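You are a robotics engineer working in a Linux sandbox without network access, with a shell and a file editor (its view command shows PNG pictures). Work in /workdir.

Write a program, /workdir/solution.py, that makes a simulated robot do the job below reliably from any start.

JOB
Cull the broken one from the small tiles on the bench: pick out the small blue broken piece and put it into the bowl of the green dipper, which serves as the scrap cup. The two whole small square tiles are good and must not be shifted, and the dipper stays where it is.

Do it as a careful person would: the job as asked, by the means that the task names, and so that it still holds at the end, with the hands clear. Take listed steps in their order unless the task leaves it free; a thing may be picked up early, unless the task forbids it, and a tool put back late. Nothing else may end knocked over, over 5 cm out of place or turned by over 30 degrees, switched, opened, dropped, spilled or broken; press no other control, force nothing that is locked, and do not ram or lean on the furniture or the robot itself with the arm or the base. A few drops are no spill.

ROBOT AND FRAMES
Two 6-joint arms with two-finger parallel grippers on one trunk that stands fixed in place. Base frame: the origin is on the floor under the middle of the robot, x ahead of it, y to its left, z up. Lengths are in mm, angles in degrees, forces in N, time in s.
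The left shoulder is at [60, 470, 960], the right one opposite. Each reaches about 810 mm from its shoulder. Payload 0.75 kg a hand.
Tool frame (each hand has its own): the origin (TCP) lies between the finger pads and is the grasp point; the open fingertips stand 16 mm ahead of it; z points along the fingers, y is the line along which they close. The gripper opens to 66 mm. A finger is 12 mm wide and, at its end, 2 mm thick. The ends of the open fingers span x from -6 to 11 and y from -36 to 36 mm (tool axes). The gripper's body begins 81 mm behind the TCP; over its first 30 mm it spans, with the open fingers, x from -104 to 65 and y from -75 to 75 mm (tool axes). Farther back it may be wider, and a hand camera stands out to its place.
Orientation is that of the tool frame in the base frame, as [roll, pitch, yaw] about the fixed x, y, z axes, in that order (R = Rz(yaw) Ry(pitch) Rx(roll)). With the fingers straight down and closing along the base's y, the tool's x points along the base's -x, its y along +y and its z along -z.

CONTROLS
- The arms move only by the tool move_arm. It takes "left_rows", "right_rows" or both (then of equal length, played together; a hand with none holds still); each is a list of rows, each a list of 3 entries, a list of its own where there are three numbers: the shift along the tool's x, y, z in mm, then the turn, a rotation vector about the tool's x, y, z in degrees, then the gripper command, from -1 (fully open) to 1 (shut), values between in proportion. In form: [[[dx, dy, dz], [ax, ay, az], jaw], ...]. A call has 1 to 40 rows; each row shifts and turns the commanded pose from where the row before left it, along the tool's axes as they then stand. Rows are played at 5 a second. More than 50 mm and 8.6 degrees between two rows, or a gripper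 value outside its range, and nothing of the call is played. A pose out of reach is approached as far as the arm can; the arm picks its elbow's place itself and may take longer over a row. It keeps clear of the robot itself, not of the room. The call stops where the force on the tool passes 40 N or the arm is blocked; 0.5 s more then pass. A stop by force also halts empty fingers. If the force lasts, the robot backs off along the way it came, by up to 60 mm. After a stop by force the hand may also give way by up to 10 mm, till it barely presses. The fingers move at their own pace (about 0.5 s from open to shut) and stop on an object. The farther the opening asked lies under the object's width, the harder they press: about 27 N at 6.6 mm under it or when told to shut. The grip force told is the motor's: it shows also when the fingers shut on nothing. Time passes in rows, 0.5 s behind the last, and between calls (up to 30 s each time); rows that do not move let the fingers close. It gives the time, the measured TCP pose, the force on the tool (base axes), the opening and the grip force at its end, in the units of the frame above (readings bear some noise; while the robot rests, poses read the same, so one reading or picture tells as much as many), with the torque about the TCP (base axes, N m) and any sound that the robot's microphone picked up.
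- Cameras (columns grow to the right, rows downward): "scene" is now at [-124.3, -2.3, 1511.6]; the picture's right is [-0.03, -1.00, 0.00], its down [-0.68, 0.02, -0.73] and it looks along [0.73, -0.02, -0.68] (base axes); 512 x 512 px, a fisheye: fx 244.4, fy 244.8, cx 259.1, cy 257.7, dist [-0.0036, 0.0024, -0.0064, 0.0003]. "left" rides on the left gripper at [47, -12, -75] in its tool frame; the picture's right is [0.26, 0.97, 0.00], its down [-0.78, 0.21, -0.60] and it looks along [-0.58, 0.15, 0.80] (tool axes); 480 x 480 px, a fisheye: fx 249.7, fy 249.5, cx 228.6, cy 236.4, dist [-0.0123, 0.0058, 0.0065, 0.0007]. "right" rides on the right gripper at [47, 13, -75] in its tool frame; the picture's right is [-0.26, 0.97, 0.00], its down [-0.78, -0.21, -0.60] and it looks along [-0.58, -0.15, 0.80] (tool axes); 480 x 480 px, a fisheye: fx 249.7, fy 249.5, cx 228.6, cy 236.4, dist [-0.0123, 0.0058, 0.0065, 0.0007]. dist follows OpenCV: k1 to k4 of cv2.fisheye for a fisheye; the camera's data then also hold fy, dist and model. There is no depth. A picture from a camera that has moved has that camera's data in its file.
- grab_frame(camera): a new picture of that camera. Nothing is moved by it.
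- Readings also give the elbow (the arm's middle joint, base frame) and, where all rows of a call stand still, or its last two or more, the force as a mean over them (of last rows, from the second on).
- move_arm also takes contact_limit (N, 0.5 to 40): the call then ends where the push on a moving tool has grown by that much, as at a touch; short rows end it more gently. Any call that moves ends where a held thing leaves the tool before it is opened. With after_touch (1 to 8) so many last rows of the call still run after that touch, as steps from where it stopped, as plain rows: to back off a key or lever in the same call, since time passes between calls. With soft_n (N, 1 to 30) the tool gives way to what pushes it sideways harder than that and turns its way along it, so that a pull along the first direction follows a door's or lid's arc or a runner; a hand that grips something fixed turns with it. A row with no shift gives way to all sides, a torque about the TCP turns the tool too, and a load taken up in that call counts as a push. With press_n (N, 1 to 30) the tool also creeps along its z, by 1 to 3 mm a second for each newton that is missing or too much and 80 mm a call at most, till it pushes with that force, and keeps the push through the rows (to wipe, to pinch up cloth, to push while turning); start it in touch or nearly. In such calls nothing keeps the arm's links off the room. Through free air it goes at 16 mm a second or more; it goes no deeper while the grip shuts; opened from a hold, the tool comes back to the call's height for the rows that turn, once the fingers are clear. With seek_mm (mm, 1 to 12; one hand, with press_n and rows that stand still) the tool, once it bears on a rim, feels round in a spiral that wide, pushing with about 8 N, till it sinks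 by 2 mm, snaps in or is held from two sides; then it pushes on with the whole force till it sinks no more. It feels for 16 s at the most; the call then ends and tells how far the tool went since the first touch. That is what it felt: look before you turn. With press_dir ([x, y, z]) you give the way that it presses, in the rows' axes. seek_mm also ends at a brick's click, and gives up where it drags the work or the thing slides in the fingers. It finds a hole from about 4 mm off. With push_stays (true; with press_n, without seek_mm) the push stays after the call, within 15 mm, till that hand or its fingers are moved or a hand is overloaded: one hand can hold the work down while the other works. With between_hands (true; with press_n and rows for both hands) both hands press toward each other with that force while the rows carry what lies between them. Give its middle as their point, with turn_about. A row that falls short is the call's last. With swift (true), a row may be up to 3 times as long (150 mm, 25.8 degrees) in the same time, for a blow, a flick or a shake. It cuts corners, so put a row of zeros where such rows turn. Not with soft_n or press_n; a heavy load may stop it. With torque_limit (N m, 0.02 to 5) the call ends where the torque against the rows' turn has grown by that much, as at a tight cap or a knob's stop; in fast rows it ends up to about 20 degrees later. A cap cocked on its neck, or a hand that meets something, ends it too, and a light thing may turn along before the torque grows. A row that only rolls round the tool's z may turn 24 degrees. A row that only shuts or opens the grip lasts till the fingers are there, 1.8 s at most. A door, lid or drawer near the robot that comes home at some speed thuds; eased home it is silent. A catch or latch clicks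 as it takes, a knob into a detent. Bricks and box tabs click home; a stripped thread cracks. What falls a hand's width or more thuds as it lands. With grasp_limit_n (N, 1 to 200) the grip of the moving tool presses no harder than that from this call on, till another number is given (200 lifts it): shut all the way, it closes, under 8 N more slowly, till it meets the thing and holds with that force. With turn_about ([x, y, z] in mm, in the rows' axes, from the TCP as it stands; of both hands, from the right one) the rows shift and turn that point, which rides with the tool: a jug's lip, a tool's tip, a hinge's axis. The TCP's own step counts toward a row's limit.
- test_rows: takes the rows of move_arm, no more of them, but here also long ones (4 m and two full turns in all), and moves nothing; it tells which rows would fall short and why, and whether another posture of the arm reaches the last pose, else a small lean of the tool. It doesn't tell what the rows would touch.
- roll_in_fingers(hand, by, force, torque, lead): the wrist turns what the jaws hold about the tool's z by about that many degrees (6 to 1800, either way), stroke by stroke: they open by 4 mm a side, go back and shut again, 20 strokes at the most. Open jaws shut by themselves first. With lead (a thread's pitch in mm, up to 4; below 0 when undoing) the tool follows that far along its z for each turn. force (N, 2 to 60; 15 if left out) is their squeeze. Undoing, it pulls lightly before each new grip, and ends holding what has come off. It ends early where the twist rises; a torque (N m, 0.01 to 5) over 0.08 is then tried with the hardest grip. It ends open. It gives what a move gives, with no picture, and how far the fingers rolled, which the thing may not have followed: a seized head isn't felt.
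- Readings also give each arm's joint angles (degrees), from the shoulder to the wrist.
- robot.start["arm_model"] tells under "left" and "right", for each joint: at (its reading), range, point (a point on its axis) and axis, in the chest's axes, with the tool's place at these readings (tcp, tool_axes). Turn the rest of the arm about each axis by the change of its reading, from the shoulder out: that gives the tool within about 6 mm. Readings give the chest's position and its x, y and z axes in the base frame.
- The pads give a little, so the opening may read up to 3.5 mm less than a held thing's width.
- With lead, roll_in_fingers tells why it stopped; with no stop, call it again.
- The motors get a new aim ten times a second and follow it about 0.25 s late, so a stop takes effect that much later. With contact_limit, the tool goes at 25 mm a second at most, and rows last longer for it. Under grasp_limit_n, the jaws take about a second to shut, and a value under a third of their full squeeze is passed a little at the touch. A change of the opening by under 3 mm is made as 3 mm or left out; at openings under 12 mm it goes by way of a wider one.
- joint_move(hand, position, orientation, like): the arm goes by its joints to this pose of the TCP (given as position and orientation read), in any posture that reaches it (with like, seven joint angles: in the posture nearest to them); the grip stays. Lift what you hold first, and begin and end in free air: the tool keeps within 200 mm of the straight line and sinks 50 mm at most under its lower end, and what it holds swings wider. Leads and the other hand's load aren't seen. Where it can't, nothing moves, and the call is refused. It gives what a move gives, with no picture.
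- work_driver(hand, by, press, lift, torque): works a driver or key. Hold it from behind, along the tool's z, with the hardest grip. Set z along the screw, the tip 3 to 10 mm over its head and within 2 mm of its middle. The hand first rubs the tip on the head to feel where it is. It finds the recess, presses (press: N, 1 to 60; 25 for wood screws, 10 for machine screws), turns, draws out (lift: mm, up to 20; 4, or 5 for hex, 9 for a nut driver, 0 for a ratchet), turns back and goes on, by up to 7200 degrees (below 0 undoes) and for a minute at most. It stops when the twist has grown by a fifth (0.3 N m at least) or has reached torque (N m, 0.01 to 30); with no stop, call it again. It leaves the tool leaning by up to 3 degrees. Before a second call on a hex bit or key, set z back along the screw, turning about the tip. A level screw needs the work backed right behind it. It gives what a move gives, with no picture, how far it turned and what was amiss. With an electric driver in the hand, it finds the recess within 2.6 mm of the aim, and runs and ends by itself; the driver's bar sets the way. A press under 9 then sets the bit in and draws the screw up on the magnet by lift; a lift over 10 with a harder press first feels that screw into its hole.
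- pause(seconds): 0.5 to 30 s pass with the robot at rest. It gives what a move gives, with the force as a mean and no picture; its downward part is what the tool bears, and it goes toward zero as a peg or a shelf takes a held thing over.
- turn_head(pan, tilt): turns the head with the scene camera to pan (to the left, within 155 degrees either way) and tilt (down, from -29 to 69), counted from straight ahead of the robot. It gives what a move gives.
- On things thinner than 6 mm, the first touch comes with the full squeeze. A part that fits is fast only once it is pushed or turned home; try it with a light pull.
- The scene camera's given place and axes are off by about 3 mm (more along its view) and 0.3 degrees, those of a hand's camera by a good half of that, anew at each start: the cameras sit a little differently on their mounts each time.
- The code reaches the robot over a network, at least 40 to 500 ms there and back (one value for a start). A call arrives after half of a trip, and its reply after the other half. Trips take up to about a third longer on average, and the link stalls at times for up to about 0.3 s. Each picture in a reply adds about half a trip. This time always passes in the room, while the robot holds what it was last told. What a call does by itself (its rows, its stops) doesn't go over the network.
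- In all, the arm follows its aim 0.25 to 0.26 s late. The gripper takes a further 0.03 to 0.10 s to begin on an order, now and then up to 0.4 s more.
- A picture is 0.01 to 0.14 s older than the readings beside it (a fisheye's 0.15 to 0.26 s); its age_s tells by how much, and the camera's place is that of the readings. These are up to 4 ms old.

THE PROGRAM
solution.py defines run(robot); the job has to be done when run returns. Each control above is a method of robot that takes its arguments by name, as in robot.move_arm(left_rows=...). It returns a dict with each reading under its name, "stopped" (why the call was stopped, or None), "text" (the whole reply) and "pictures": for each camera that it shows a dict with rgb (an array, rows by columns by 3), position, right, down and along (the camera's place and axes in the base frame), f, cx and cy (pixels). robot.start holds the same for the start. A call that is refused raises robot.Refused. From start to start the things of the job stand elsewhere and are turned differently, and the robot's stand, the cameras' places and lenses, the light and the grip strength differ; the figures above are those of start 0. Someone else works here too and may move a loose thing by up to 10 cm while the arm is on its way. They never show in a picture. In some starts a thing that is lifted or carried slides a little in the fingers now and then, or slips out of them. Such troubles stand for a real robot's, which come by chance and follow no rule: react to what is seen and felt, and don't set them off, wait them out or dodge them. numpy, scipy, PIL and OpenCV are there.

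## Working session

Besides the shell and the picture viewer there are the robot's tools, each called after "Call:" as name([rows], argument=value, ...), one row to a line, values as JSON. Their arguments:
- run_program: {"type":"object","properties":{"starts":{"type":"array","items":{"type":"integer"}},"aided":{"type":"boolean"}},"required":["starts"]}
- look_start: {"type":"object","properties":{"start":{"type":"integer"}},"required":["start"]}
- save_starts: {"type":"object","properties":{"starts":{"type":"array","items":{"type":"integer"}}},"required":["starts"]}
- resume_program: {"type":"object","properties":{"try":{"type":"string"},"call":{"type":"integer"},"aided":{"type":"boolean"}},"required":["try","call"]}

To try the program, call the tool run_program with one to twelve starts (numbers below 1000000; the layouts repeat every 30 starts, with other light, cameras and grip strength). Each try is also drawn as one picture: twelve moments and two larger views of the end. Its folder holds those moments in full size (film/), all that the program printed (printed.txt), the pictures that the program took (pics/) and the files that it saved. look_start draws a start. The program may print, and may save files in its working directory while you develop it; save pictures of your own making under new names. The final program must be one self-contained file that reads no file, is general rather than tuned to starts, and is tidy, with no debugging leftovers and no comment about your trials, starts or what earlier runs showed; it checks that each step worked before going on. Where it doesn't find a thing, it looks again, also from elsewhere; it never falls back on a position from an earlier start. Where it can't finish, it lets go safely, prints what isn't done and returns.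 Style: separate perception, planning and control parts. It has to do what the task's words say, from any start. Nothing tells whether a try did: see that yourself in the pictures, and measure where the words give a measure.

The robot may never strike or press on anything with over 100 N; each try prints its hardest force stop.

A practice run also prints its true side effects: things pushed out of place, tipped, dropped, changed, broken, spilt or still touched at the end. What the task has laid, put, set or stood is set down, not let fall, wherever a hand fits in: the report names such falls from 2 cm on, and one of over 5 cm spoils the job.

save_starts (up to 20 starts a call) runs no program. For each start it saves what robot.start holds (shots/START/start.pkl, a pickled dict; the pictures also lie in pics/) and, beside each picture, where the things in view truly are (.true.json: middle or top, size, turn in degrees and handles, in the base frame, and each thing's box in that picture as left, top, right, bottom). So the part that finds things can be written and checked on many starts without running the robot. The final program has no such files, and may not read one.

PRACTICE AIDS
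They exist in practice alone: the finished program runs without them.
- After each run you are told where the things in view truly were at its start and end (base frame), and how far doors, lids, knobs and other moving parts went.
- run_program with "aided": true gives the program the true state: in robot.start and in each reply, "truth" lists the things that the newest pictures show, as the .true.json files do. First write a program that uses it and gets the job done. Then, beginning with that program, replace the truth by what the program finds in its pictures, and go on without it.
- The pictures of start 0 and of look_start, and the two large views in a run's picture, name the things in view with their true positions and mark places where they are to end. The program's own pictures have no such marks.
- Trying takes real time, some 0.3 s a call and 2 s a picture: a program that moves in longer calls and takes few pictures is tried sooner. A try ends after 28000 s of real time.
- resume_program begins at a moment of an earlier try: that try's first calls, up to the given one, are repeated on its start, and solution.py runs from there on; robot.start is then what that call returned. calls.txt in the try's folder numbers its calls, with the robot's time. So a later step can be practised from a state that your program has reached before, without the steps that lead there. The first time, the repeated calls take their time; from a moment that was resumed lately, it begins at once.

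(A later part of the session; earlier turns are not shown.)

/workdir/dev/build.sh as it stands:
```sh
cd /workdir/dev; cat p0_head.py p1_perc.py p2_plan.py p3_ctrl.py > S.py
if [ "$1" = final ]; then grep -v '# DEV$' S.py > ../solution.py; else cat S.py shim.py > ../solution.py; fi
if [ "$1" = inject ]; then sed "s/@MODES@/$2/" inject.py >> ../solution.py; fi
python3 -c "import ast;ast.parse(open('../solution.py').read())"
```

Call:
run_program(starts=[480,483,488,490,494,498,499,501,502,504,507,508])

```text
start 480: the program ran to its end; ended at 287 s after 118 calls; force stops 0; side effects: none; picture: runs/028_start480/film.png
truly, at the start (base frame, mm): broken tile piece middle [503.0, -133.0, 891.0], turned -90.0 degrees; green dipper middle [552.0, 17.0, 871.0], turned -95.0 degrees; small diamond tile middle [500.0, -130.0, 874.0], turned -90.0 degrees; small flower tile middle [500.0, -130.0, 858.0], turned -90.0 degrees; stirring stick middle [610.0, -197.0, 1006.0], turned -115.0 degrees; ladle middle [481.0, 381.0, 973.0], turned 99.0 degrees
truly, at the end (base frame, mm): broken tile piece middle [565.0, 46.0, 895.0], turned 99.0 degrees; green dipper middle [552.0, 17.0, 871.0], turned -96.0 degrees; ladle middle [481.0, 381.0, 973.0], turned 99.0 degrees; stirring stick middle [610.0, -197.0, 1006.0], turned -115.0 degrees; small diamond tile middle [500.0, -130.0, 874.0], turned -90.0 degrees; slurry basin middle [533.0, 447.0, 959.0], turned -90.0 degrees; small flower tile middle [500.0, -130.0, 858.0], turned -90.0 degrees; grey rag middle [699.0, -264.0, 1017.0], turned -120.0 degrees; wooden lath middle [535.0, -490.0, 858.0], turned -102.0 degrees
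[35] INJECT A
[39] Setback: the piece slipped out of the right hand.
[118] The broken piece lies in the dipper's bowl.

start 483: the program ran to its end; ended at 450 s after 193 calls; force stops 0; side effects: none; picture: runs/028_start483/film.png
truly, at the start (base frame, mm): broken tile piece middle [553.0, -133.0, 891.0], turned -90.0 degrees; green dipper middle [568.0, 57.0, 871.0], turned 34.0 degrees; small diamond tile middle [550.0, -130.0, 874.0], turned -90.0 degrees; small flower tile middle [550.0, -130.0, 858.0], turned -90.0 degrees; stirring stick middle [660.0, -197.0, 1006.0], turned -115.0 degrees; ladle middle [531.0, 381.0, 973.0], turned 99.0 degrees
truly, at the end (base frame, mm): broken tile piece middle [544.0, 35.0, 877.0], turned 175.0 degrees; green dipper middle [570.0, 60.0, 871.0], turned 36.0 degrees; ladle middle [531.0, 381.0, 973.0], turned 99.0 degrees; small diamond tile middle [550.0, -130.0, 874.0], turned -90.0 degrees; slurry basin middle [583.0, 447.0, 959.0], turned -90.0 degrees; stirring stick middle [661.0, -197.0, 1006.0], turned -114.0 degrees; small flower tile middle [550.0, -130.0, 858.0], turned -90.0 degrees
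[60] INJECT C
[63] Setback: the piece slipped out of the left hand.
[105] Setback: the piece had to be laid down, to be taken another way.
[193] The broken piece lies in the dipper's bowl.

start 488: the program ran to its end; ended at 138 s after 65 calls; force stops 0; side effects: none; picture: runs/028_start488/film.png
truly, at the start (base frame, mm): broken tile piece middle [453.0, -183.0, 891.0], turned -90.0 degrees; green dipper middle [481.0, 24.0, 871.0], turned -62.0 degrees; stirring stick middle [560.0, -247.0, 1006.0], turned -115.0 degrees; small diamond tile middle [450.0, -180.0, 874.0], turned -90.0 degrees; small flower tile middle [450.0, -180.0, 858.0], turned -90.0 degrees; ladle middle [431.0, 332.0, 973.0], turned 99.0 degrees; grey rag middle [649.0, -314.0, 1017.0], turned -120.0 degrees; round wooden lid middle [700.0, -220.0, 986.0], turned -90.0 degrees; slurry basin middle [483.0, 397.0, 959.0], turned -90.0 degrees; rusty corner iron middle [708.0, -95.0, 1016.0], turned -78.0 degrees
truly, at the end (base frame, mm): broken tile piece middle [428.0, 40.0, 883.0], turned -118.0 degrees; green dipper middle [465.0, 21.0, 873.0], turned -52.0 degrees; ladle middle [431.0, 332.0, 973.0], turned 99.0 degrees; stirring stick middle [560.0, -247.0, 1006.0], turned -115.0 degrees; slurry basin middle [483.0, 397.0, 959.0], turned -90.0 degrees; small diamond tile middle [450.0, -180.0, 874.0], turned -90.0 degrees; small flower tile middle [450.0, -180.0, 858.0], turned -90.0 degrees; grey rag middle [649.0, -314.0, 1017.0], turned -120.0 degrees; wooden lath middle [485.0, -540.0, 858.0], turned -102.0 degrees
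[52] INJECT D
[53] Setback: the piece slipped out of the left hand.
[65] The broken piece lies in the dipper's bowl.

start 490: the program ran to its end; ended at 256 s after 123 calls; force stops 0; side effects: none; picture: runs/028_start490/film.png
truly, at the start (base frame, mm): broken tile piece middle [503.0, -132.0, 891.0], turned -90.0 degrees; green dipper middle [518.0, 57.0, 871.0], turned -52.0 degrees; small diamond tile middle [500.0, -130.0, 874.0], turned -90.0 degrees; small flower tile middle [500.0, -130.0, 858.0], turned -90.0 degrees; stirring stick middle [610.0, -196.0, 1006.0], turned -115.0 degrees; ladle middle [481.0, 382.0, 973.0], turned 99.0 degrees
truly, at the end (base frame, mm): broken tile piece middle [493.0, 76.0, 876.0], turned 118.0 degrees; green dipper middle [518.0, 53.0, 871.0], turned -49.0 degrees; ladle middle [481.0, 382.0, 973.0], turned 99.0 degrees; stirring stick middle [610.0, -196.0, 1006.0], turned -115.0 degrees; small diamond tile middle [500.0, -130.0, 874.0], turned -90.0 degrees; slurry basin middle [533.0, 447.0, 959.0], turned -90.0 degrees; small flower tile middle [500.0, -130.0, 858.0], turned -90.0 degrees; wooden lath middle [535.0, -490.0, 858.0], turned -102.0 degrees; grey rag middle [699.0, -263.0, 1017.0], turned -120.0 degrees
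[35] INJECT A
[39] Setback: the piece slipped out of the right hand.
[123] The broken piece lies in the dipper's bowl.

start 494: the program ran to its end; ended at 523 s after 216 calls; force stops 0; side effects: none; picture: runs/028_start494/film.png
truly, at the start (base frame, mm): broken tile piece middle [503.0, -183.0, 891.0], turned -90.0 degrees; green dipper middle [520.0, 14.0, 871.0], turned -45.0 degrees; small diamond tile middle [500.0, -180.0, 874.0], turned -90.0 degrees; small flower tile middle [500.0, -180.0, 858.0], turned -90.0 degrees; stirring stick middle [610.0, -247.0, 1006.0], turned -115.0 degrees; ladle middle [481.0, 331.0, 973.0], turned 99.0 degrees
truly, at the end (base frame, mm): broken tile piece middle [497.0, 37.0, 877.0], turned 140.0 degrees; green dipper middle [521.0, 12.0, 871.0], turned -46.0 degrees; ladle middle [481.0, 331.0, 973.0], turned 99.0 degrees; small diamond tile middle [495.0, -183.0, 874.0], turned -90.0 degrees; stirring stick middle [610.0, -247.0, 1006.0], turned -115.0 degrees; slurry basin middle [533.0, 397.0, 959.0], turned -90.0 degrees; small flower tile middle [500.0, -180.0, 858.0], turned -90.0 degrees; grey rag middle [699.0, -314.0, 1017.0], turned -120.0 degrees
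[53] INJECT D
[54] Setback: the piece slipped out of the left hand.
[86] Setback: the right hand has come up against something.
[137] Setback: the piece had to be laid down, to be taken another way.
[216] The broken piece lies in the dipper's bowl.

start 498: the program ran to its end; ended at 162 s after 84 calls; force stops 0; side effects: none; picture: runs/028_start498/film.png
truly, at the start (base frame, mm): broken tile piece middle [503.0, -133.0, 891.0], turned -90.0 degrees; green dipper middle [485.0, 55.0, 871.0], turned 110.0 degrees; small diamond tile middle [500.0, -130.0, 874.0], turned -90.0 degrees; stirring stick middle [610.0, -197.0, 1006.0], turned -115.0 degrees; small flower tile middle [500.0, -130.0, 858.0], turned -90.0 degrees; ladle middle [481.0, 381.0, 973.0], turned 99.0 degrees; grey rag middle [699.0, -264.0, 1017.0], turned -120.0 degrees
truly, at the end (base frame, mm): broken tile piece middle [492.0, 20.0, 877.0], turned -28.0 degrees; green dipper middle [485.0, 55.0, 871.0], turned 110.0 degrees; ladle middle [481.0, 381.0, 973.0], turned 99.0 degrees; stirring stick middle [610.0, -197.0, 1006.0], turned -115.0 degrees; small diamond tile middle [500.0, -130.0, 874.0], turned -90.0 degrees; slurry basin middle [533.0, 447.0, 959.0], turned -90.0 degrees; small flower tile middle [500.0, -130.0, 858.0], turned -90.0 degrees; wooden lath middle [535.0, -490.0, 858.0], turned -102.0 degrees; grey rag middle [699.0, -264.0, 1017.0], turned -120.0 degrees
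[49] INJECT E
[51] Setback: the bowl is no longer where it was.
[84] The broken piece lies in the dipper's bowl.

start 499: the program ran to its end; ended at 224 s after 124 calls; force stops 0; side effects: none; picture: runs/028_start499/film.png
truly, at the start (base frame, mm): broken tile piece middle [453.0, -132.0, 891.0], turned -90.0 degrees; green dipper middle [469.0, 82.0, 871.0], turned -65.0 degrees; small diamond tile middle [450.0, -130.0, 874.0], turned -90.0 degrees; small flower tile middle [450.0, -130.0, 858.0], turned -90.0 degrees; stirring stick middle [560.0, -196.0, 1006.0], turned -115.0 degrees; ladle middle [431.0, 382.0, 973.0], turned 99.0 degrees; slurry basin middle [483.0, 447.0, 959.0], turned -90.0 degrees; grey rag middle [649.0, -263.0, 1017.0], turned -120.0 degrees; grey bottle middle [724.0, 197.0, 1008.0], turned -176.0 degrees
truly, at the end (base frame, mm): broken tile piece middle [456.0, 112.0, 876.0], turned 92.0 degrees; green dipper middle [468.0, 81.0, 871.0], turned -65.0 degrees; ladle middle [431.0, 382.0, 973.0], turned 99.0 degrees; stirring stick middle [560.0, -196.0, 1006.0], turned -115.0 degrees; slurry basin middle [483.0, 447.0, 959.0], turned -90.0 degrees; small diamond tile middle [450.0, -130.0, 874.0], turned -90.0 degrees; small flower tile middle [450.0, -130.0, 858.0], turned -90.0 degrees; grey rag middle [649.0, -263.0, 1017.0], turned -120.0 degrees; wooden lath middle [485.0, -490.0, 858.0], turned -102.0 degrees
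[35] INJECT A
[39] Setback: the piece slipped out of the right hand.
[124] The broken piece lies in the dipper's bowl.

start 501: the program ran to its end; ended at 151 s after 83 calls; force stops 0; side effects: none; picture: runs/028_start501/film.png
truly, at the start (base frame, mm): broken tile piece middle [453.0, -182.0, 891.0], turned -90.0 degrees; green dipper middle [428.0, 6.0, 871.0], turned 84.0 degrees; stirring stick middle [560.0, -246.0, 1006.0], turned -115.0 degrees; small diamond tile middle [450.0, -180.0, 874.0], turned -90.0 degrees; small flower tile middle [450.0, -180.0, 858.0], turned -90.0 degrees; ladle middle [431.0, 332.0, 973.0], turned 99.0 degrees; grey rag middle [649.0, -313.0, 1017.0], turned -120.0 degrees; slurry basin middle [483.0, 397.0, 959.0], turned -90.0 degrees; grey bottle middle [724.0, 147.0, 1008.0], turned -176.0 degrees
truly, at the end (base frame, mm): broken tile piece middle [421.0, -29.0, 877.0], turned -58.0 degrees; green dipper middle [428.0, 5.0, 871.0], turned 84.0 degrees; ladle middle [431.0, 332.0, 973.0], turned 99.0 degrees; slurry basin middle [483.0, 397.0, 959.0], turned -90.0 degrees; stirring stick middle [560.0, -246.0, 1006.0], turned -115.0 degrees; small diamond tile middle [450.0, -180.0, 874.0], turned -90.0 degrees; small flower tile middle [450.0, -180.0, 858.0], turned -90.0 degrees; grey rag middle [649.0, -313.0, 1017.0], turned -120.0 degrees; wooden lath middle [485.0, -540.0, 858.0], turned -102.0 degrees
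[56] INJECT I
[83] The broken piece lies in the dipper's bowl.

start 502: the program ran to its end; ended at 342 s after 156 calls; force stops 0; side effects: none; picture: runs/028_start502/film.png
truly, at the start (base frame, mm): broken tile piece middle [503.0, -133.0, 891.0], turned -90.0 degrees; green dipper middle [519.0, 29.0, 871.0], turned -44.0 degrees; small diamond tile middle [500.0, -130.0, 874.0], turned -90.0 degrees; small flower tile middle [500.0, -130.0, 858.0], turned -90.0 degrees; stirring stick middle [610.0, -197.0, 1006.0], turned -115.0 degrees; ladle middle [481.0, 381.0, 973.0], turned 99.0 degrees
truly, at the end (base frame, mm): broken tile piece middle [492.0, 48.0, 876.0], turned 126.0 degrees; green dipper middle [519.0, 27.0, 871.0], turned -42.0 degrees; ladle middle [481.0, 381.0, 973.0], turned 99.0 degrees; stirring stick middle [610.0, -197.0, 1006.0], turned -115.0 degrees; small diamond tile middle [500.0, -130.0, 874.0], turned -90.0 degrees; slurry basin middle [533.0, 447.0, 959.0], turned -90.0 degrees; small flower tile middle [500.0, -130.0, 858.0], turned -90.0 degrees; wooden lath middle [535.0, -490.0, 858.0], turned -102.0 degrees; grey rag middle [699.0, -264.0, 1017.0], turned -120.0 degrees
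[34] INJECT B
[36] Setback: the piece slipped out of the right hand.
[79] Setback: the piece had to be laid down, to be taken another way.
[156] The broken piece lies in the dipper's bowl.

start 504: the program ran to its end; ended at 263 s after 133 calls; force stops 0; side effects: none; picture: runs/028_start504/film.png
truly, at the start (base frame, mm): broken tile piece middle [503.0, -133.0, 891.0], turned -90.0 degrees; green dipper middle [528.0, 81.0, 871.0], turned 59.0 degrees; small diamond tile middle [500.0, -130.0, 874.0], turned -90.0 degrees; small flower tile middle [500.0, -130.0, 858.0], turned -90.0 degrees; stirring stick middle [610.0, -197.0, 1006.0], turned -115.0 degrees; ladle middle [481.0, 381.0, 973.0], turned 99.0 degrees
truly, at the end (base frame, mm): broken tile piece middle [508.0, 52.0, 877.0], turned -79.0 degrees; green dipper middle [528.0, 81.0, 871.0], turned 60.0 degrees; ladle middle [481.0, 381.0, 973.0], turned 99.0 degrees; slurry basin middle [533.0, 447.0, 959.0], turned -90.0 degrees; stirring stick middle [610.0, -197.0, 1006.0], turned -115.0 degrees; small diamond tile middle [500.0, -130.0, 874.0], turned -90.0 degrees; small flower tile middle [500.0, -130.0, 858.0], turned -90.0 degrees; wooden lath middle [535.0, -490.0, 858.0], turned -102.0 degrees
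[36] INJECT H
[39] Setback: the piece slipped out of the right hand.
[79] Setback: the left arm has no clear way.
[133] The broken piece lies in the dipper's bowl.

start 507: the program ran to its end; ended at 312 s after 140 calls; force stops 0; side effects: none; picture: runs/028_start507/film.png
truly, at the start (base frame, mm): broken tile piece middle [503.0, -182.0, 891.0], turned -90.0 degrees; green dipper middle [510.0, -30.0, 871.0], turned -79.0 degrees; small diamond tile middle [500.0, -180.0, 874.0], turned -90.0 degrees; stirring stick middle [610.0, -246.0, 1006.0], turned -115.0 degrees; small flower tile middle [500.0, -180.0, 858.0], turned -90.0 degrees; ladle middle [481.0, 332.0, 973.0], turned 99.0 degrees; grey rag middle [699.0, -313.0, 1017.0], turned -120.0 degrees; slurry basin middle [533.0, 397.0, 959.0], turned -90.0 degrees
truly, at the end (base frame, mm): broken tile piece middle [512.0, 13.0, 894.0], turned 47.0 degrees; green dipper middle [520.0, -16.0, 871.0], turned -64.0 degrees; ladle middle [481.0, 332.0, 973.0], turned 99.0 degrees; small diamond tile middle [500.0, -183.0, 874.0], turned -90.0 degrees; stirring stick middle [610.0, -246.0, 1006.0], turned -115.0 degrees; slurry basin middle [533.0, 397.0, 959.0], turned -90.0 degrees; small flower tile middle [500.0, -180.0, 858.0], turned -90.0 degrees; grey rag middle [699.0, -313.0, 1017.0], turned -120.0 degrees
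[58] INJECT C
[61] Setback: the piece slipped out of the left hand.
[140] The broken piece lies in the dipper's bowl.

start 508: the program ran to its end; ended at 197 s after 97 calls; force stops 0; side effects: none; picture: runs/028_start508/film.png
truly, at the start (base frame, mm): broken tile piece middle [553.0, -133.0, 891.0], turned -90.0 degrees; green dipper middle [555.0, 30.0, 871.0], turned -132.0 degrees; small diamond tile middle [550.0, -130.0, 874.0], turned -90.0 degrees; small flower tile middle [550.0, -130.0, 858.0], turned -90.0 degrees; stirring stick middle [660.0, -197.0, 1006.0], turned -115.0 degrees; ladle middle [531.0, 381.0, 973.0], turned 99.0 degrees
truly, at the end (base frame, mm): broken tile piece middle [589.0, 50.0, 876.0], turned 86.0 degrees; green dipper middle [559.0, 28.0, 872.0], turned -135.0 degrees; ladle middle [531.0, 381.0, 973.0], turned 99.0 degrees; slurry basin middle [583.0, 447.0, 959.0], turned -90.0 degrees; small diamond tile middle [550.0, -130.0, 874.0], turned -90.0 degrees; stirring stick middle [660.0, -197.0, 1006.0], turned -115.0 degrees; small flower tile middle [550.0, -130.0, 858.0], turned -90.0 degrees
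[60] INJECT E
[63] Setback: the bowl is no longer where it was.
[97] The broken piece lies in the dipper's bowl.
```

```bash
cd /workdir/dev; sh build.sh final; cmp ../solution.py final_a.py && echo same; grep -c . ../solution.py; grep -n -i 'inject\|_DEV\|pickle\|truth' ../solution.py
```

```text
same
1289
```

Call:
run_program(starts=[1218,1219,1221,1224,1225,1226,1228,1229,1214,1222,1227,1230])

```text
start 1218: the program ran to its end; ended at 152 s after 78 calls; force stops 0; side effects: none; picture: runs/029_start1218/film.png
truly, at the start (base frame, mm): broken tile piece middle [503.0, -133.0, 891.0], turned -90.0 degrees; green dipper middle [485.0, 55.0, 871.0], turned 110.0 degrees; small diamond tile middle [500.0, -130.0, 874.0], turned -90.0 degrees; small flower tile middle [500.0, -130.0, 858.0], turned -90.0 degrees; stirring stick middle [610.0, -197.0, 1006.0], turned -115.0 degrees; ladle middle [481.0, 381.0, 973.0], turned 99.0 degrees; grey rag middle [699.0, -264.0, 1017.0], turned -120.0 degrees; wooden lath middle [535.0, -490.0, 858.0], turned -102.0 degrees
truly, at the end (base frame, mm): broken tile piece middle [492.0, 20.0, 877.0], turned -35.0 degrees; green dipper middle [486.0, 56.0, 871.0], turned 110.0 degrees; ladle middle [481.0, 381.0, 973.0], turned 99.0 degrees; stirring stick middle [610.0, -197.0, 1006.0], turned -115.0 degrees; small diamond tile middle [500.0, -130.0, 874.0], turned -90.0 degrees; slurry basin middle [533.0, 447.0, 959.0], turned -90.0 degrees; small flower tile middle [500.0, -130.0, 858.0], turned -90.0 degrees; wooden lath middle [535.0, -490.0, 858.0], turned -102.0 degrees; grey rag middle [699.0, -264.0, 1017.0], turned -120.0 degrees
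The broken piece lies in the dipper's bowl.

start 1219: the program ran to its end; ended at 161 s after 83 calls; force stops 0; side effects: none; picture: runs/029_start1219/film.png
truly, at the start (base frame, mm): broken tile piece middle [453.0, -132.0, 891.0], turned -90.0 degrees; green dipper middle [469.0, 82.0, 871.0], turned -65.0 degrees; stirring stick middle [560.0, -196.0, 1006.0], turned -115.0 degrees; small diamond tile middle [450.0, -130.0, 874.0], turned -90.0 degrees; small flower tile middle [450.0, -130.0, 858.0], turned -90.0 degrees; grey rag middle [649.0, -263.0, 1017.0], turned -120.0 degrees; ladle middle [431.0, 382.0, 973.0], turned 99.0 degrees; round wooden lid middle [700.0, -170.0, 986.0], turned -90.0 degrees; rusty corner iron middle [708.0, -45.0, 1016.0], turned -78.0 degrees; wooden lath middle [485.0, -490.0, 858.0], turned -102.0 degrees; slurry basin middle [483.0, 447.0, 959.0], turned -90.0 degrees
truly, at the end (base frame, mm): broken tile piece middle [457.0, 114.0, 876.0], turned 92.0 degrees; green dipper middle [468.0, 82.0, 871.0], turned -65.0 degrees; ladle middle [431.0, 382.0, 973.0], turned 99.0 degrees; stirring stick middle [560.0, -196.0, 1006.0], turned -115.0 degrees; slurry basin middle [483.0, 447.0, 959.0], turned -90.0 degrees; small diamond tile middle [450.0, -130.0, 874.0], turned -90.0 degrees; small flower tile middle [450.0, -130.0, 858.0], turned -90.0 degrees; grey rag middle [649.0, -263.0, 1017.0], turned -120.0 degrees; wooden lath middle [485.0, -490.0, 858.0], turned -102.0 degrees
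The broken piece lies in the dipper's bowl.

start 1221: the program ran to its end; ended at 155 s after 83 calls; force stops 0; side effects: none; picture: runs/029_start1221/film.png
truly, at the start (base frame, mm): broken tile piece middle [453.0, -182.0, 891.0], turned -90.0 degrees; green dipper middle [428.0, 6.0, 871.0], turned 84.0 degrees; stirring stick middle [560.0, -246.0, 1006.0], turned -115.0 degrees; small diamond tile middle [450.0, -180.0, 874.0], turned -90.0 degrees; small flower tile middle [450.0, -180.0, 858.0], turned -90.0 degrees; grey rag middle [649.0, -313.0, 1017.0], turned -120.0 degrees; ladle middle [431.0, 332.0, 973.0], turned 99.0 degrees; round wooden lid middle [700.0, -220.0, 986.0], turned -90.0 degrees; wooden lath middle [485.0, -540.0, 858.0], turned -102.0 degrees; rusty corner iron middle [708.0, -95.0, 1016.0], turned -78.0 degrees; slurry basin middle [483.0, 397.0, 959.0], turned -90.0 degrees
truly, at the end (base frame, mm): broken tile piece middle [423.0, -26.0, 877.0], turned -54.0 degrees; green dipper middle [429.0, 6.0, 871.0], turned 84.0 degrees; ladle middle [431.0, 332.0, 973.0], turned 99.0 degrees; stirring stick middle [560.0, -246.0, 1006.0], turned -115.0 degrees; slurry basin middle [483.0, 397.0, 959.0], turned -90.0 degrees; small diamond tile middle [450.0, -180.0, 874.0], turned -90.0 degrees; small flower tile middle [450.0, -180.0, 858.0], turned -90.0 degrees; grey rag middle [649.0, -313.0, 1017.0], turned -120.0 degrees; wooden lath middle [485.0, -540.0, 858.0], turned -102.0 degrees
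The broken piece lies in the dipper's bowl.

start 1224: the program ran to its end; ended at 161 s after 78 calls; force stops 0; side effects: none; picture: runs/029_start1224/film.png
truly, at the start (base frame, mm): broken tile piece middle [503.0, -132.0, 891.0], turned -90.0 degrees; green dipper middle [528.0, 81.0, 871.0], turned 59.0 degrees; small diamond tile middle [500.0, -130.0, 874.0], turned -90.0 degrees; small flower tile middle [500.0, -130.0, 858.0], turned -90.0 degrees; stirring stick middle [610.0, -196.0, 1006.0], turned -115.0 degrees; grey rag middle [699.0, -263.0, 1017.0], turned -120.0 degrees; ladle middle [481.0, 382.0, 973.0], turned 99.0 degrees
truly, at the end (base frame, mm): broken tile piece middle [503.0, 53.0, 877.0], turned -76.0 degrees; green dipper middle [524.0, 82.0, 872.0], turned 57.0 degrees; ladle middle [481.0, 382.0, 973.0], turned 99.0 degrees; stirring stick middle [610.0, -196.0, 1006.0], turned -115.0 degrees; small diamond tile middle [500.0, -130.0, 874.0], turned -90.0 degrees; slurry basin middle [533.0, 447.0, 959.0], turned -90.0 degrees; small flower tile middle [500.0, -130.0, 858.0], turned -90.0 degrees; wooden lath middle [535.0, -490.0, 858.0], turned -102.0 degrees; grey rag middle [699.0, -263.0, 1017.0], turned -120.0 degrees
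The broken piece lies in the dipper's bowl.

start 1225: the program ran to its end; ended at 182 s after 93 calls; force stops 0; side effects: none; picture: runs/029_start1225/film.png
truly, at the start (base frame, mm): broken tile piece middle [553.0, -133.0, 891.0], turned -90.0 degrees; green dipper middle [531.0, 13.0, 865.0], turned -177.0 degrees; small diamond tile middle [550.0, -130.0, 874.0], turned -90.0 degrees; small flower tile middle [550.0, -130.0, 858.0], turned -90.0 degrees; stirring stick middle [660.0, -197.0, 1006.0], turned -115.0 degrees
truly, at the end (base frame, mm): broken tile piece middle [564.0, 12.0, 876.0], turned 10.0 degrees; green dipper middle [531.0, 13.0, 866.0], turned -178.0 degrees; ladle middle [531.0, 381.0, 973.0], turned 99.0 degrees; small diamond tile middle [550.0, -130.0, 874.0], turned -90.0 degrees; stirring stick middle [660.0, -197.0, 1006.0], turned -115.0 degrees; slurry basin middle [583.0, 447.0, 959.0], turned -90.0 degrees; small flower tile middle [550.0, -130.0, 858.0], turned -90.0 degrees
The broken piece lies in the dipper's bowl.

start 1226: the program ran to its end; ended at 160 s after 84 calls; force stops 0; side effects: none; picture: runs/029_start1226/film.png
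truly, at the start (base frame, mm): broken tile piece middle [503.0, -133.0, 891.0], turned -90.0 degrees; green dipper middle [483.0, 103.0, 871.0], turned -90.0 degrees; small diamond tile middle [500.0, -130.0, 874.0], turned -90.0 degrees; small flower tile middle [500.0, -130.0, 858.0], turned -90.0 degrees; stirring stick middle [610.0, -197.0, 1006.0], turned -115.0 degrees; ladle middle [481.0, 381.0, 973.0], turned 99.0 degrees
truly, at the end (base frame, mm): broken tile piece middle [486.0, 135.0, 876.0], turned 69.0 degrees; green dipper middle [484.0, 102.0, 871.0], turned -90.0 degrees; ladle middle [481.0, 381.0, 973.0], turned 99.0 degrees; stirring stick middle [610.0, -197.0, 1006.0], turned -115.0 degrees; slurry basin middle [533.0, 447.0, 959.0], turned -90.0 degrees; small diamond tile middle [500.0, -130.0, 874.0], turned -90.0 degrees; small flower tile middle [500.0, -130.0, 858.0], turned -90.0 degrees; wooden lath middle [535.0, -490.0, 858.0], turned -102.0 degrees; grey rag middle [699.0, -264.0, 1017.0], turned -120.0 degrees
The broken piece lies in the dipper's bowl.

start 1228: the program ran to its end; ended at 190 s after 86 calls; force stops 0; side effects: none; picture: runs/029_start1228/film.png
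truly, at the start (base frame, mm): broken tile piece middle [553.0, -133.0, 891.0], turned -90.0 degrees; green dipper middle [555.0, 30.0, 871.0], turned -132.0 degrees; small diamond tile middle [550.0, -130.0, 874.0], turned -90.0 degrees; small flower tile middle [550.0, -130.0, 858.0], turned -90.0 degrees; stirring stick middle [660.0, -197.0, 1006.0], turned -115.0 degrees; ladle middle [531.0, 381.0, 973.0], turned 99.0 degrees
truly, at the end (base frame, mm): broken tile piece middle [587.0, 50.0, 876.0], turned 76.0 degrees; green dipper middle [557.0, 28.0, 872.0], turned -135.0 degrees; ladle middle [531.0, 381.0, 973.0], turned 99.0 degrees; small diamond tile middle [550.0, -130.0, 874.0], turned -90.0 degrees; slurry basin middle [583.0, 447.0, 959.0], turned -90.0 degrees; stirring stick middle [660.0, -197.0, 1006.0], turned -115.0 degrees; small flower tile middle [550.0, -130.0, 858.0], turned -90.0 degrees
The broken piece lies in the dipper's bowl.

start 1229: the program ran to its end; ended at 161 s after 77 calls; force stops 0; side effects: none; picture: runs/029_start1229/film.png
truly, at the start (base frame, mm): broken tile piece middle [453.0, -133.0, 891.0], turned -90.0 degrees; green dipper middle [462.0, 98.0, 871.0], turned 54.0 degrees; stirring stick middle [560.0, -197.0, 1006.0], turned -115.0 degrees; small diamond tile middle [450.0, -130.0, 874.0], turned -90.0 degrees; small flower tile middle [450.0, -130.0, 858.0], turned -90.0 degrees; ladle middle [431.0, 382.0, 973.0], turned 99.0 degrees; grey rag middle [649.0, -264.0, 1017.0], turned -120.0 degrees; round wooden lid middle [700.0, -170.0, 986.0], turned -90.0 degrees; slurry basin middle [483.0, 447.0, 959.0], turned -90.0 degrees; rusty corner iron middle [708.0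, -45.0, 1016.0], turned -78.0 degrees
truly, at the end (base frame, mm): broken tile piece middle [440.0, 70.0, 876.0], turned -149.0 degrees; green dipper middle [461.0, 97.0, 871.0], turned 54.0 degrees; ladle middle [431.0, 382.0, 973.0], turned 99.0 degrees; stirring stick middle [560.0, -197.0, 1006.0], turned -115.0 degrees; slurry basin middle [483.0, 447.0, 959.0], turned -90.0 degrees; small diamond tile middle [450.0, -130.0, 874.0], turned -90.0 degrees; small flower tile middle [450.0, -130.0, 858.0], turned -90.0 degrees; grey rag middle [649.0, -264.0, 1017.0], turned -120.0 degrees; wooden lath middle [485.0, -490.0, 858.0], turned -102.0 degrees
The broken piece lies in the dipper's bowl.

start 1214: the program ran to its end; ended at 179 s after 93 calls; force stops 0; side effects: none; picture: runs/029_start1214/film.png
truly, at the start (base frame, mm): broken tile piece middle [503.0, -183.0, 891.0], turned -90.0 degrees; green dipper middle [520.0, 14.0, 871.0], turned -45.0 degrees; small diamond tile middle [500.0, -180.0, 874.0], turned -90.0 degrees; small flower tile middle [500.0, -180.0, 858.0], turned -90.0 degrees; stirring stick middle [610.0, -247.0, 1006.0], turned -115.0 degrees; ladle middle [481.0, 331.0, 973.0], turned 99.0 degrees
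truly, at the end (base frame, mm): broken tile piece middle [499.0, 40.0, 876.0], turned 149.0 degrees; green dipper middle [520.0, 14.0, 871.0], turned -45.0 degrees; ladle middle [481.0, 331.0, 973.0], turned 99.0 degrees; stirring stick middle [610.0, -247.0, 1006.0], turned -115.0 degrees; small diamond tile middle [500.0, -180.0, 874.0], turned -90.0 degrees; slurry basin middle [533.0, 397.0, 959.0], turned -90.0 degrees; small flower tile middle [500.0, -180.0, 858.0], turned -90.0 degrees; grey rag middle [699.0, -314.0, 1017.0], turned -120.0 degrees
The broken piece lies in the dipper's bowl.

start 1222: the program ran to its end; ended at 173 s after 82 calls; force stops 0; side effects: none; picture: runs/029_start1222/film.png
truly, at the start (base frame, mm): broken tile piece middle [503.0, -132.0, 891.0], turned -90.0 degrees; green dipper middle [519.0, 29.0, 871.0], turned -44.0 degrees; small diamond tile middle [500.0, -130.0, 874.0], turned -90.0 degrees; small flower tile middle [500.0, -130.0, 858.0], turned -90.0 degrees; stirring stick middle [610.0, -196.0, 1006.0], turned -115.0 degrees; ladle middle [481.0, 382.0, 973.0], turned 99.0 degrees; grey rag middle [699.0, -263.0, 1017.0], turned -120.0 degrees
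truly, at the end (base frame, mm): broken tile piece middle [494.0, 43.0, 876.0], turned 128.0 degrees; green dipper middle [521.0, 22.0, 871.0], turned -41.0 degrees; ladle middle [481.0, 382.0, 973.0], turned 99.0 degrees; stirring stick middle [610.0, -196.0, 1006.0], turned -115.0 degrees; slurry basin middle [533.0, 447.0, 959.0], turned -90.0 degrees; small diamond tile middle [500.0, -130.0, 874.0], turned -90.0 degrees; small flower tile middle [500.0, -130.0, 858.0], turned -90.0 degrees; wooden lath middle [535.0, -490.0, 858.0], turned -102.0 degrees; grey rag middle [699.0, -263.0, 1017.0], turned -120.0 degrees
The broken piece lies in the dipper's bowl.

start 1227: the program ran to its end; ended at 172 s after 80 calls; force stops 0; side effects: green dipper was pushed out of place; picture: runs/029_start1227/film.png
truly, at the start (base frame, mm): broken tile piece middle [503.0, -182.0, 891.0], turned -90.0 degrees; green dipper middle [510.0, -30.0, 871.0], turned -79.0 degrees; small diamond tile middle [500.0, -180.0, 874.0], turned -90.0 degrees; small flower tile middle [500.0, -180.0, 858.0], turned -90.0 degrees; stirring stick middle [610.0, -246.0, 1006.0], turned -115.0 degrees; ladle middle [481.0, 332.0, 973.0], turned 99.0 degrees; grey rag middle [699.0, -313.0, 1017.0], turned -120.0 degrees; slurry basin middle [533.0, 397.0, 959.0], turned -90.0 degrees
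truly, at the end (base frame, mm): broken tile piece middle [496.0, 24.0, 879.0], turned -35.0 degrees; green dipper middle [509.0, -22.0, 883.0], turned -76.0 degrees; ladle middle [481.0, 332.0, 973.0], turned 99.0 degrees; stirring stick middle [610.0, -246.0, 1006.0], turned -115.0 degrees; small diamond tile middle [500.0, -180.0, 874.0], turned -90.0 degrees; slurry basin middle [533.0, 397.0, 959.0], turned -90.0 degrees; small flower tile middle [500.0, -180.0, 858.0], turned -90.0 degrees; grey rag middle [699.0, -313.0, 1017.0], turned -120.0 degrees
The broken piece lies in the dipper's bowl.

start 1230: the program ran to its end; ended at 205 s after 95 calls; force stops 0; side effects: none; picture: runs/029_start1230/film.png
truly, at the start (base frame, mm): broken tile piece middle [503.0, -132.0, 891.0], turned -90.0 degrees; green dipper middle [552.0, 17.0, 871.0], turned -95.0 degrees; small diamond tile middle [500.0, -130.0, 874.0], turned -90.0 degrees; small flower tile middle [500.0, -130.0, 858.0], turned -90.0 degrees; stirring stick middle [610.0, -196.0, 1006.0], turned -115.0 degrees; ladle middle [481.0, 382.0, 973.0], turned 99.0 degrees; grey rag middle [699.0, -263.0, 1017.0], turned -120.0 degrees
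truly, at the end (base frame, mm): broken tile piece middle [569.0, 51.0, 876.0], turned 120.0 degrees; green dipper middle [554.0, 16.0, 872.0], turned -100.0 degrees; ladle middle [481.0, 382.0, 973.0], turned 99.0 degrees; stirring stick middle [610.0, -196.0, 1006.0], turned -115.0 degrees; small diamond tile middle [500.0, -130.0, 874.0], turned -90.0 degrees; slurry basin middle [533.0, 447.0, 959.0], turned -90.0 degrees; small flower tile middle [500.0, -130.0, 858.0], turned -90.0 degrees; grey rag middle [699.0, -263.0, 1017.0], turned -120.0 degrees; wooden lath middle [535.0, -490.0, 858.0], turned -102.0 degrees
The broken piece lies in the dipper's bowl.
```

```bash
cd /workdir; ls; ls runs/029_start1227 runs/029_start1227/pics; cmp solution.py dev/final_a.py && echo same; wc solution.py; cat runs/029_start1227/printed.txt | tail -30
```

```text
dev
m_right.png
m_scene.png
mont.py
pics
runs
shots
solution.py
start0
summ.py
v.png
v1.png
v2.png
runs/029_start1227:
calls.txt
film
film.png
pics
printed.txt
solution.py

runs/029_start1227/pics:
000_left.json
000_left.png
000_right.json
000_right.png
000_scene.json
000_scene.png
005_scene.json
005_scene.png
007_scene.json
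007_scene.png
009_left.json
009_left.png
012_left.json
012_left.png
016_scene.json
016_scene.png
019_right.json
019_right.png
024_right.json
024_right.png
030_right.json
030_right.png
034_right.json
034_right.png
039_right.json
039_right.png
043_right.json
043_right.png
047_right.json
047_right.png
050_left.json
050_left.png
058_left.json
058_left.png
063_left.json
063_left.png
067_left.json
067_left.png
075_left.json
075_left.png
078_left.json
078_left.png
083_left.json
083_left.png
087_left.json
087_left.png
096_left.json
096_left.png
101_scene.json
101_scene.png
same
 1570  8927 74125 solution.py
The broken piece lies in the dipper's bowl.
```

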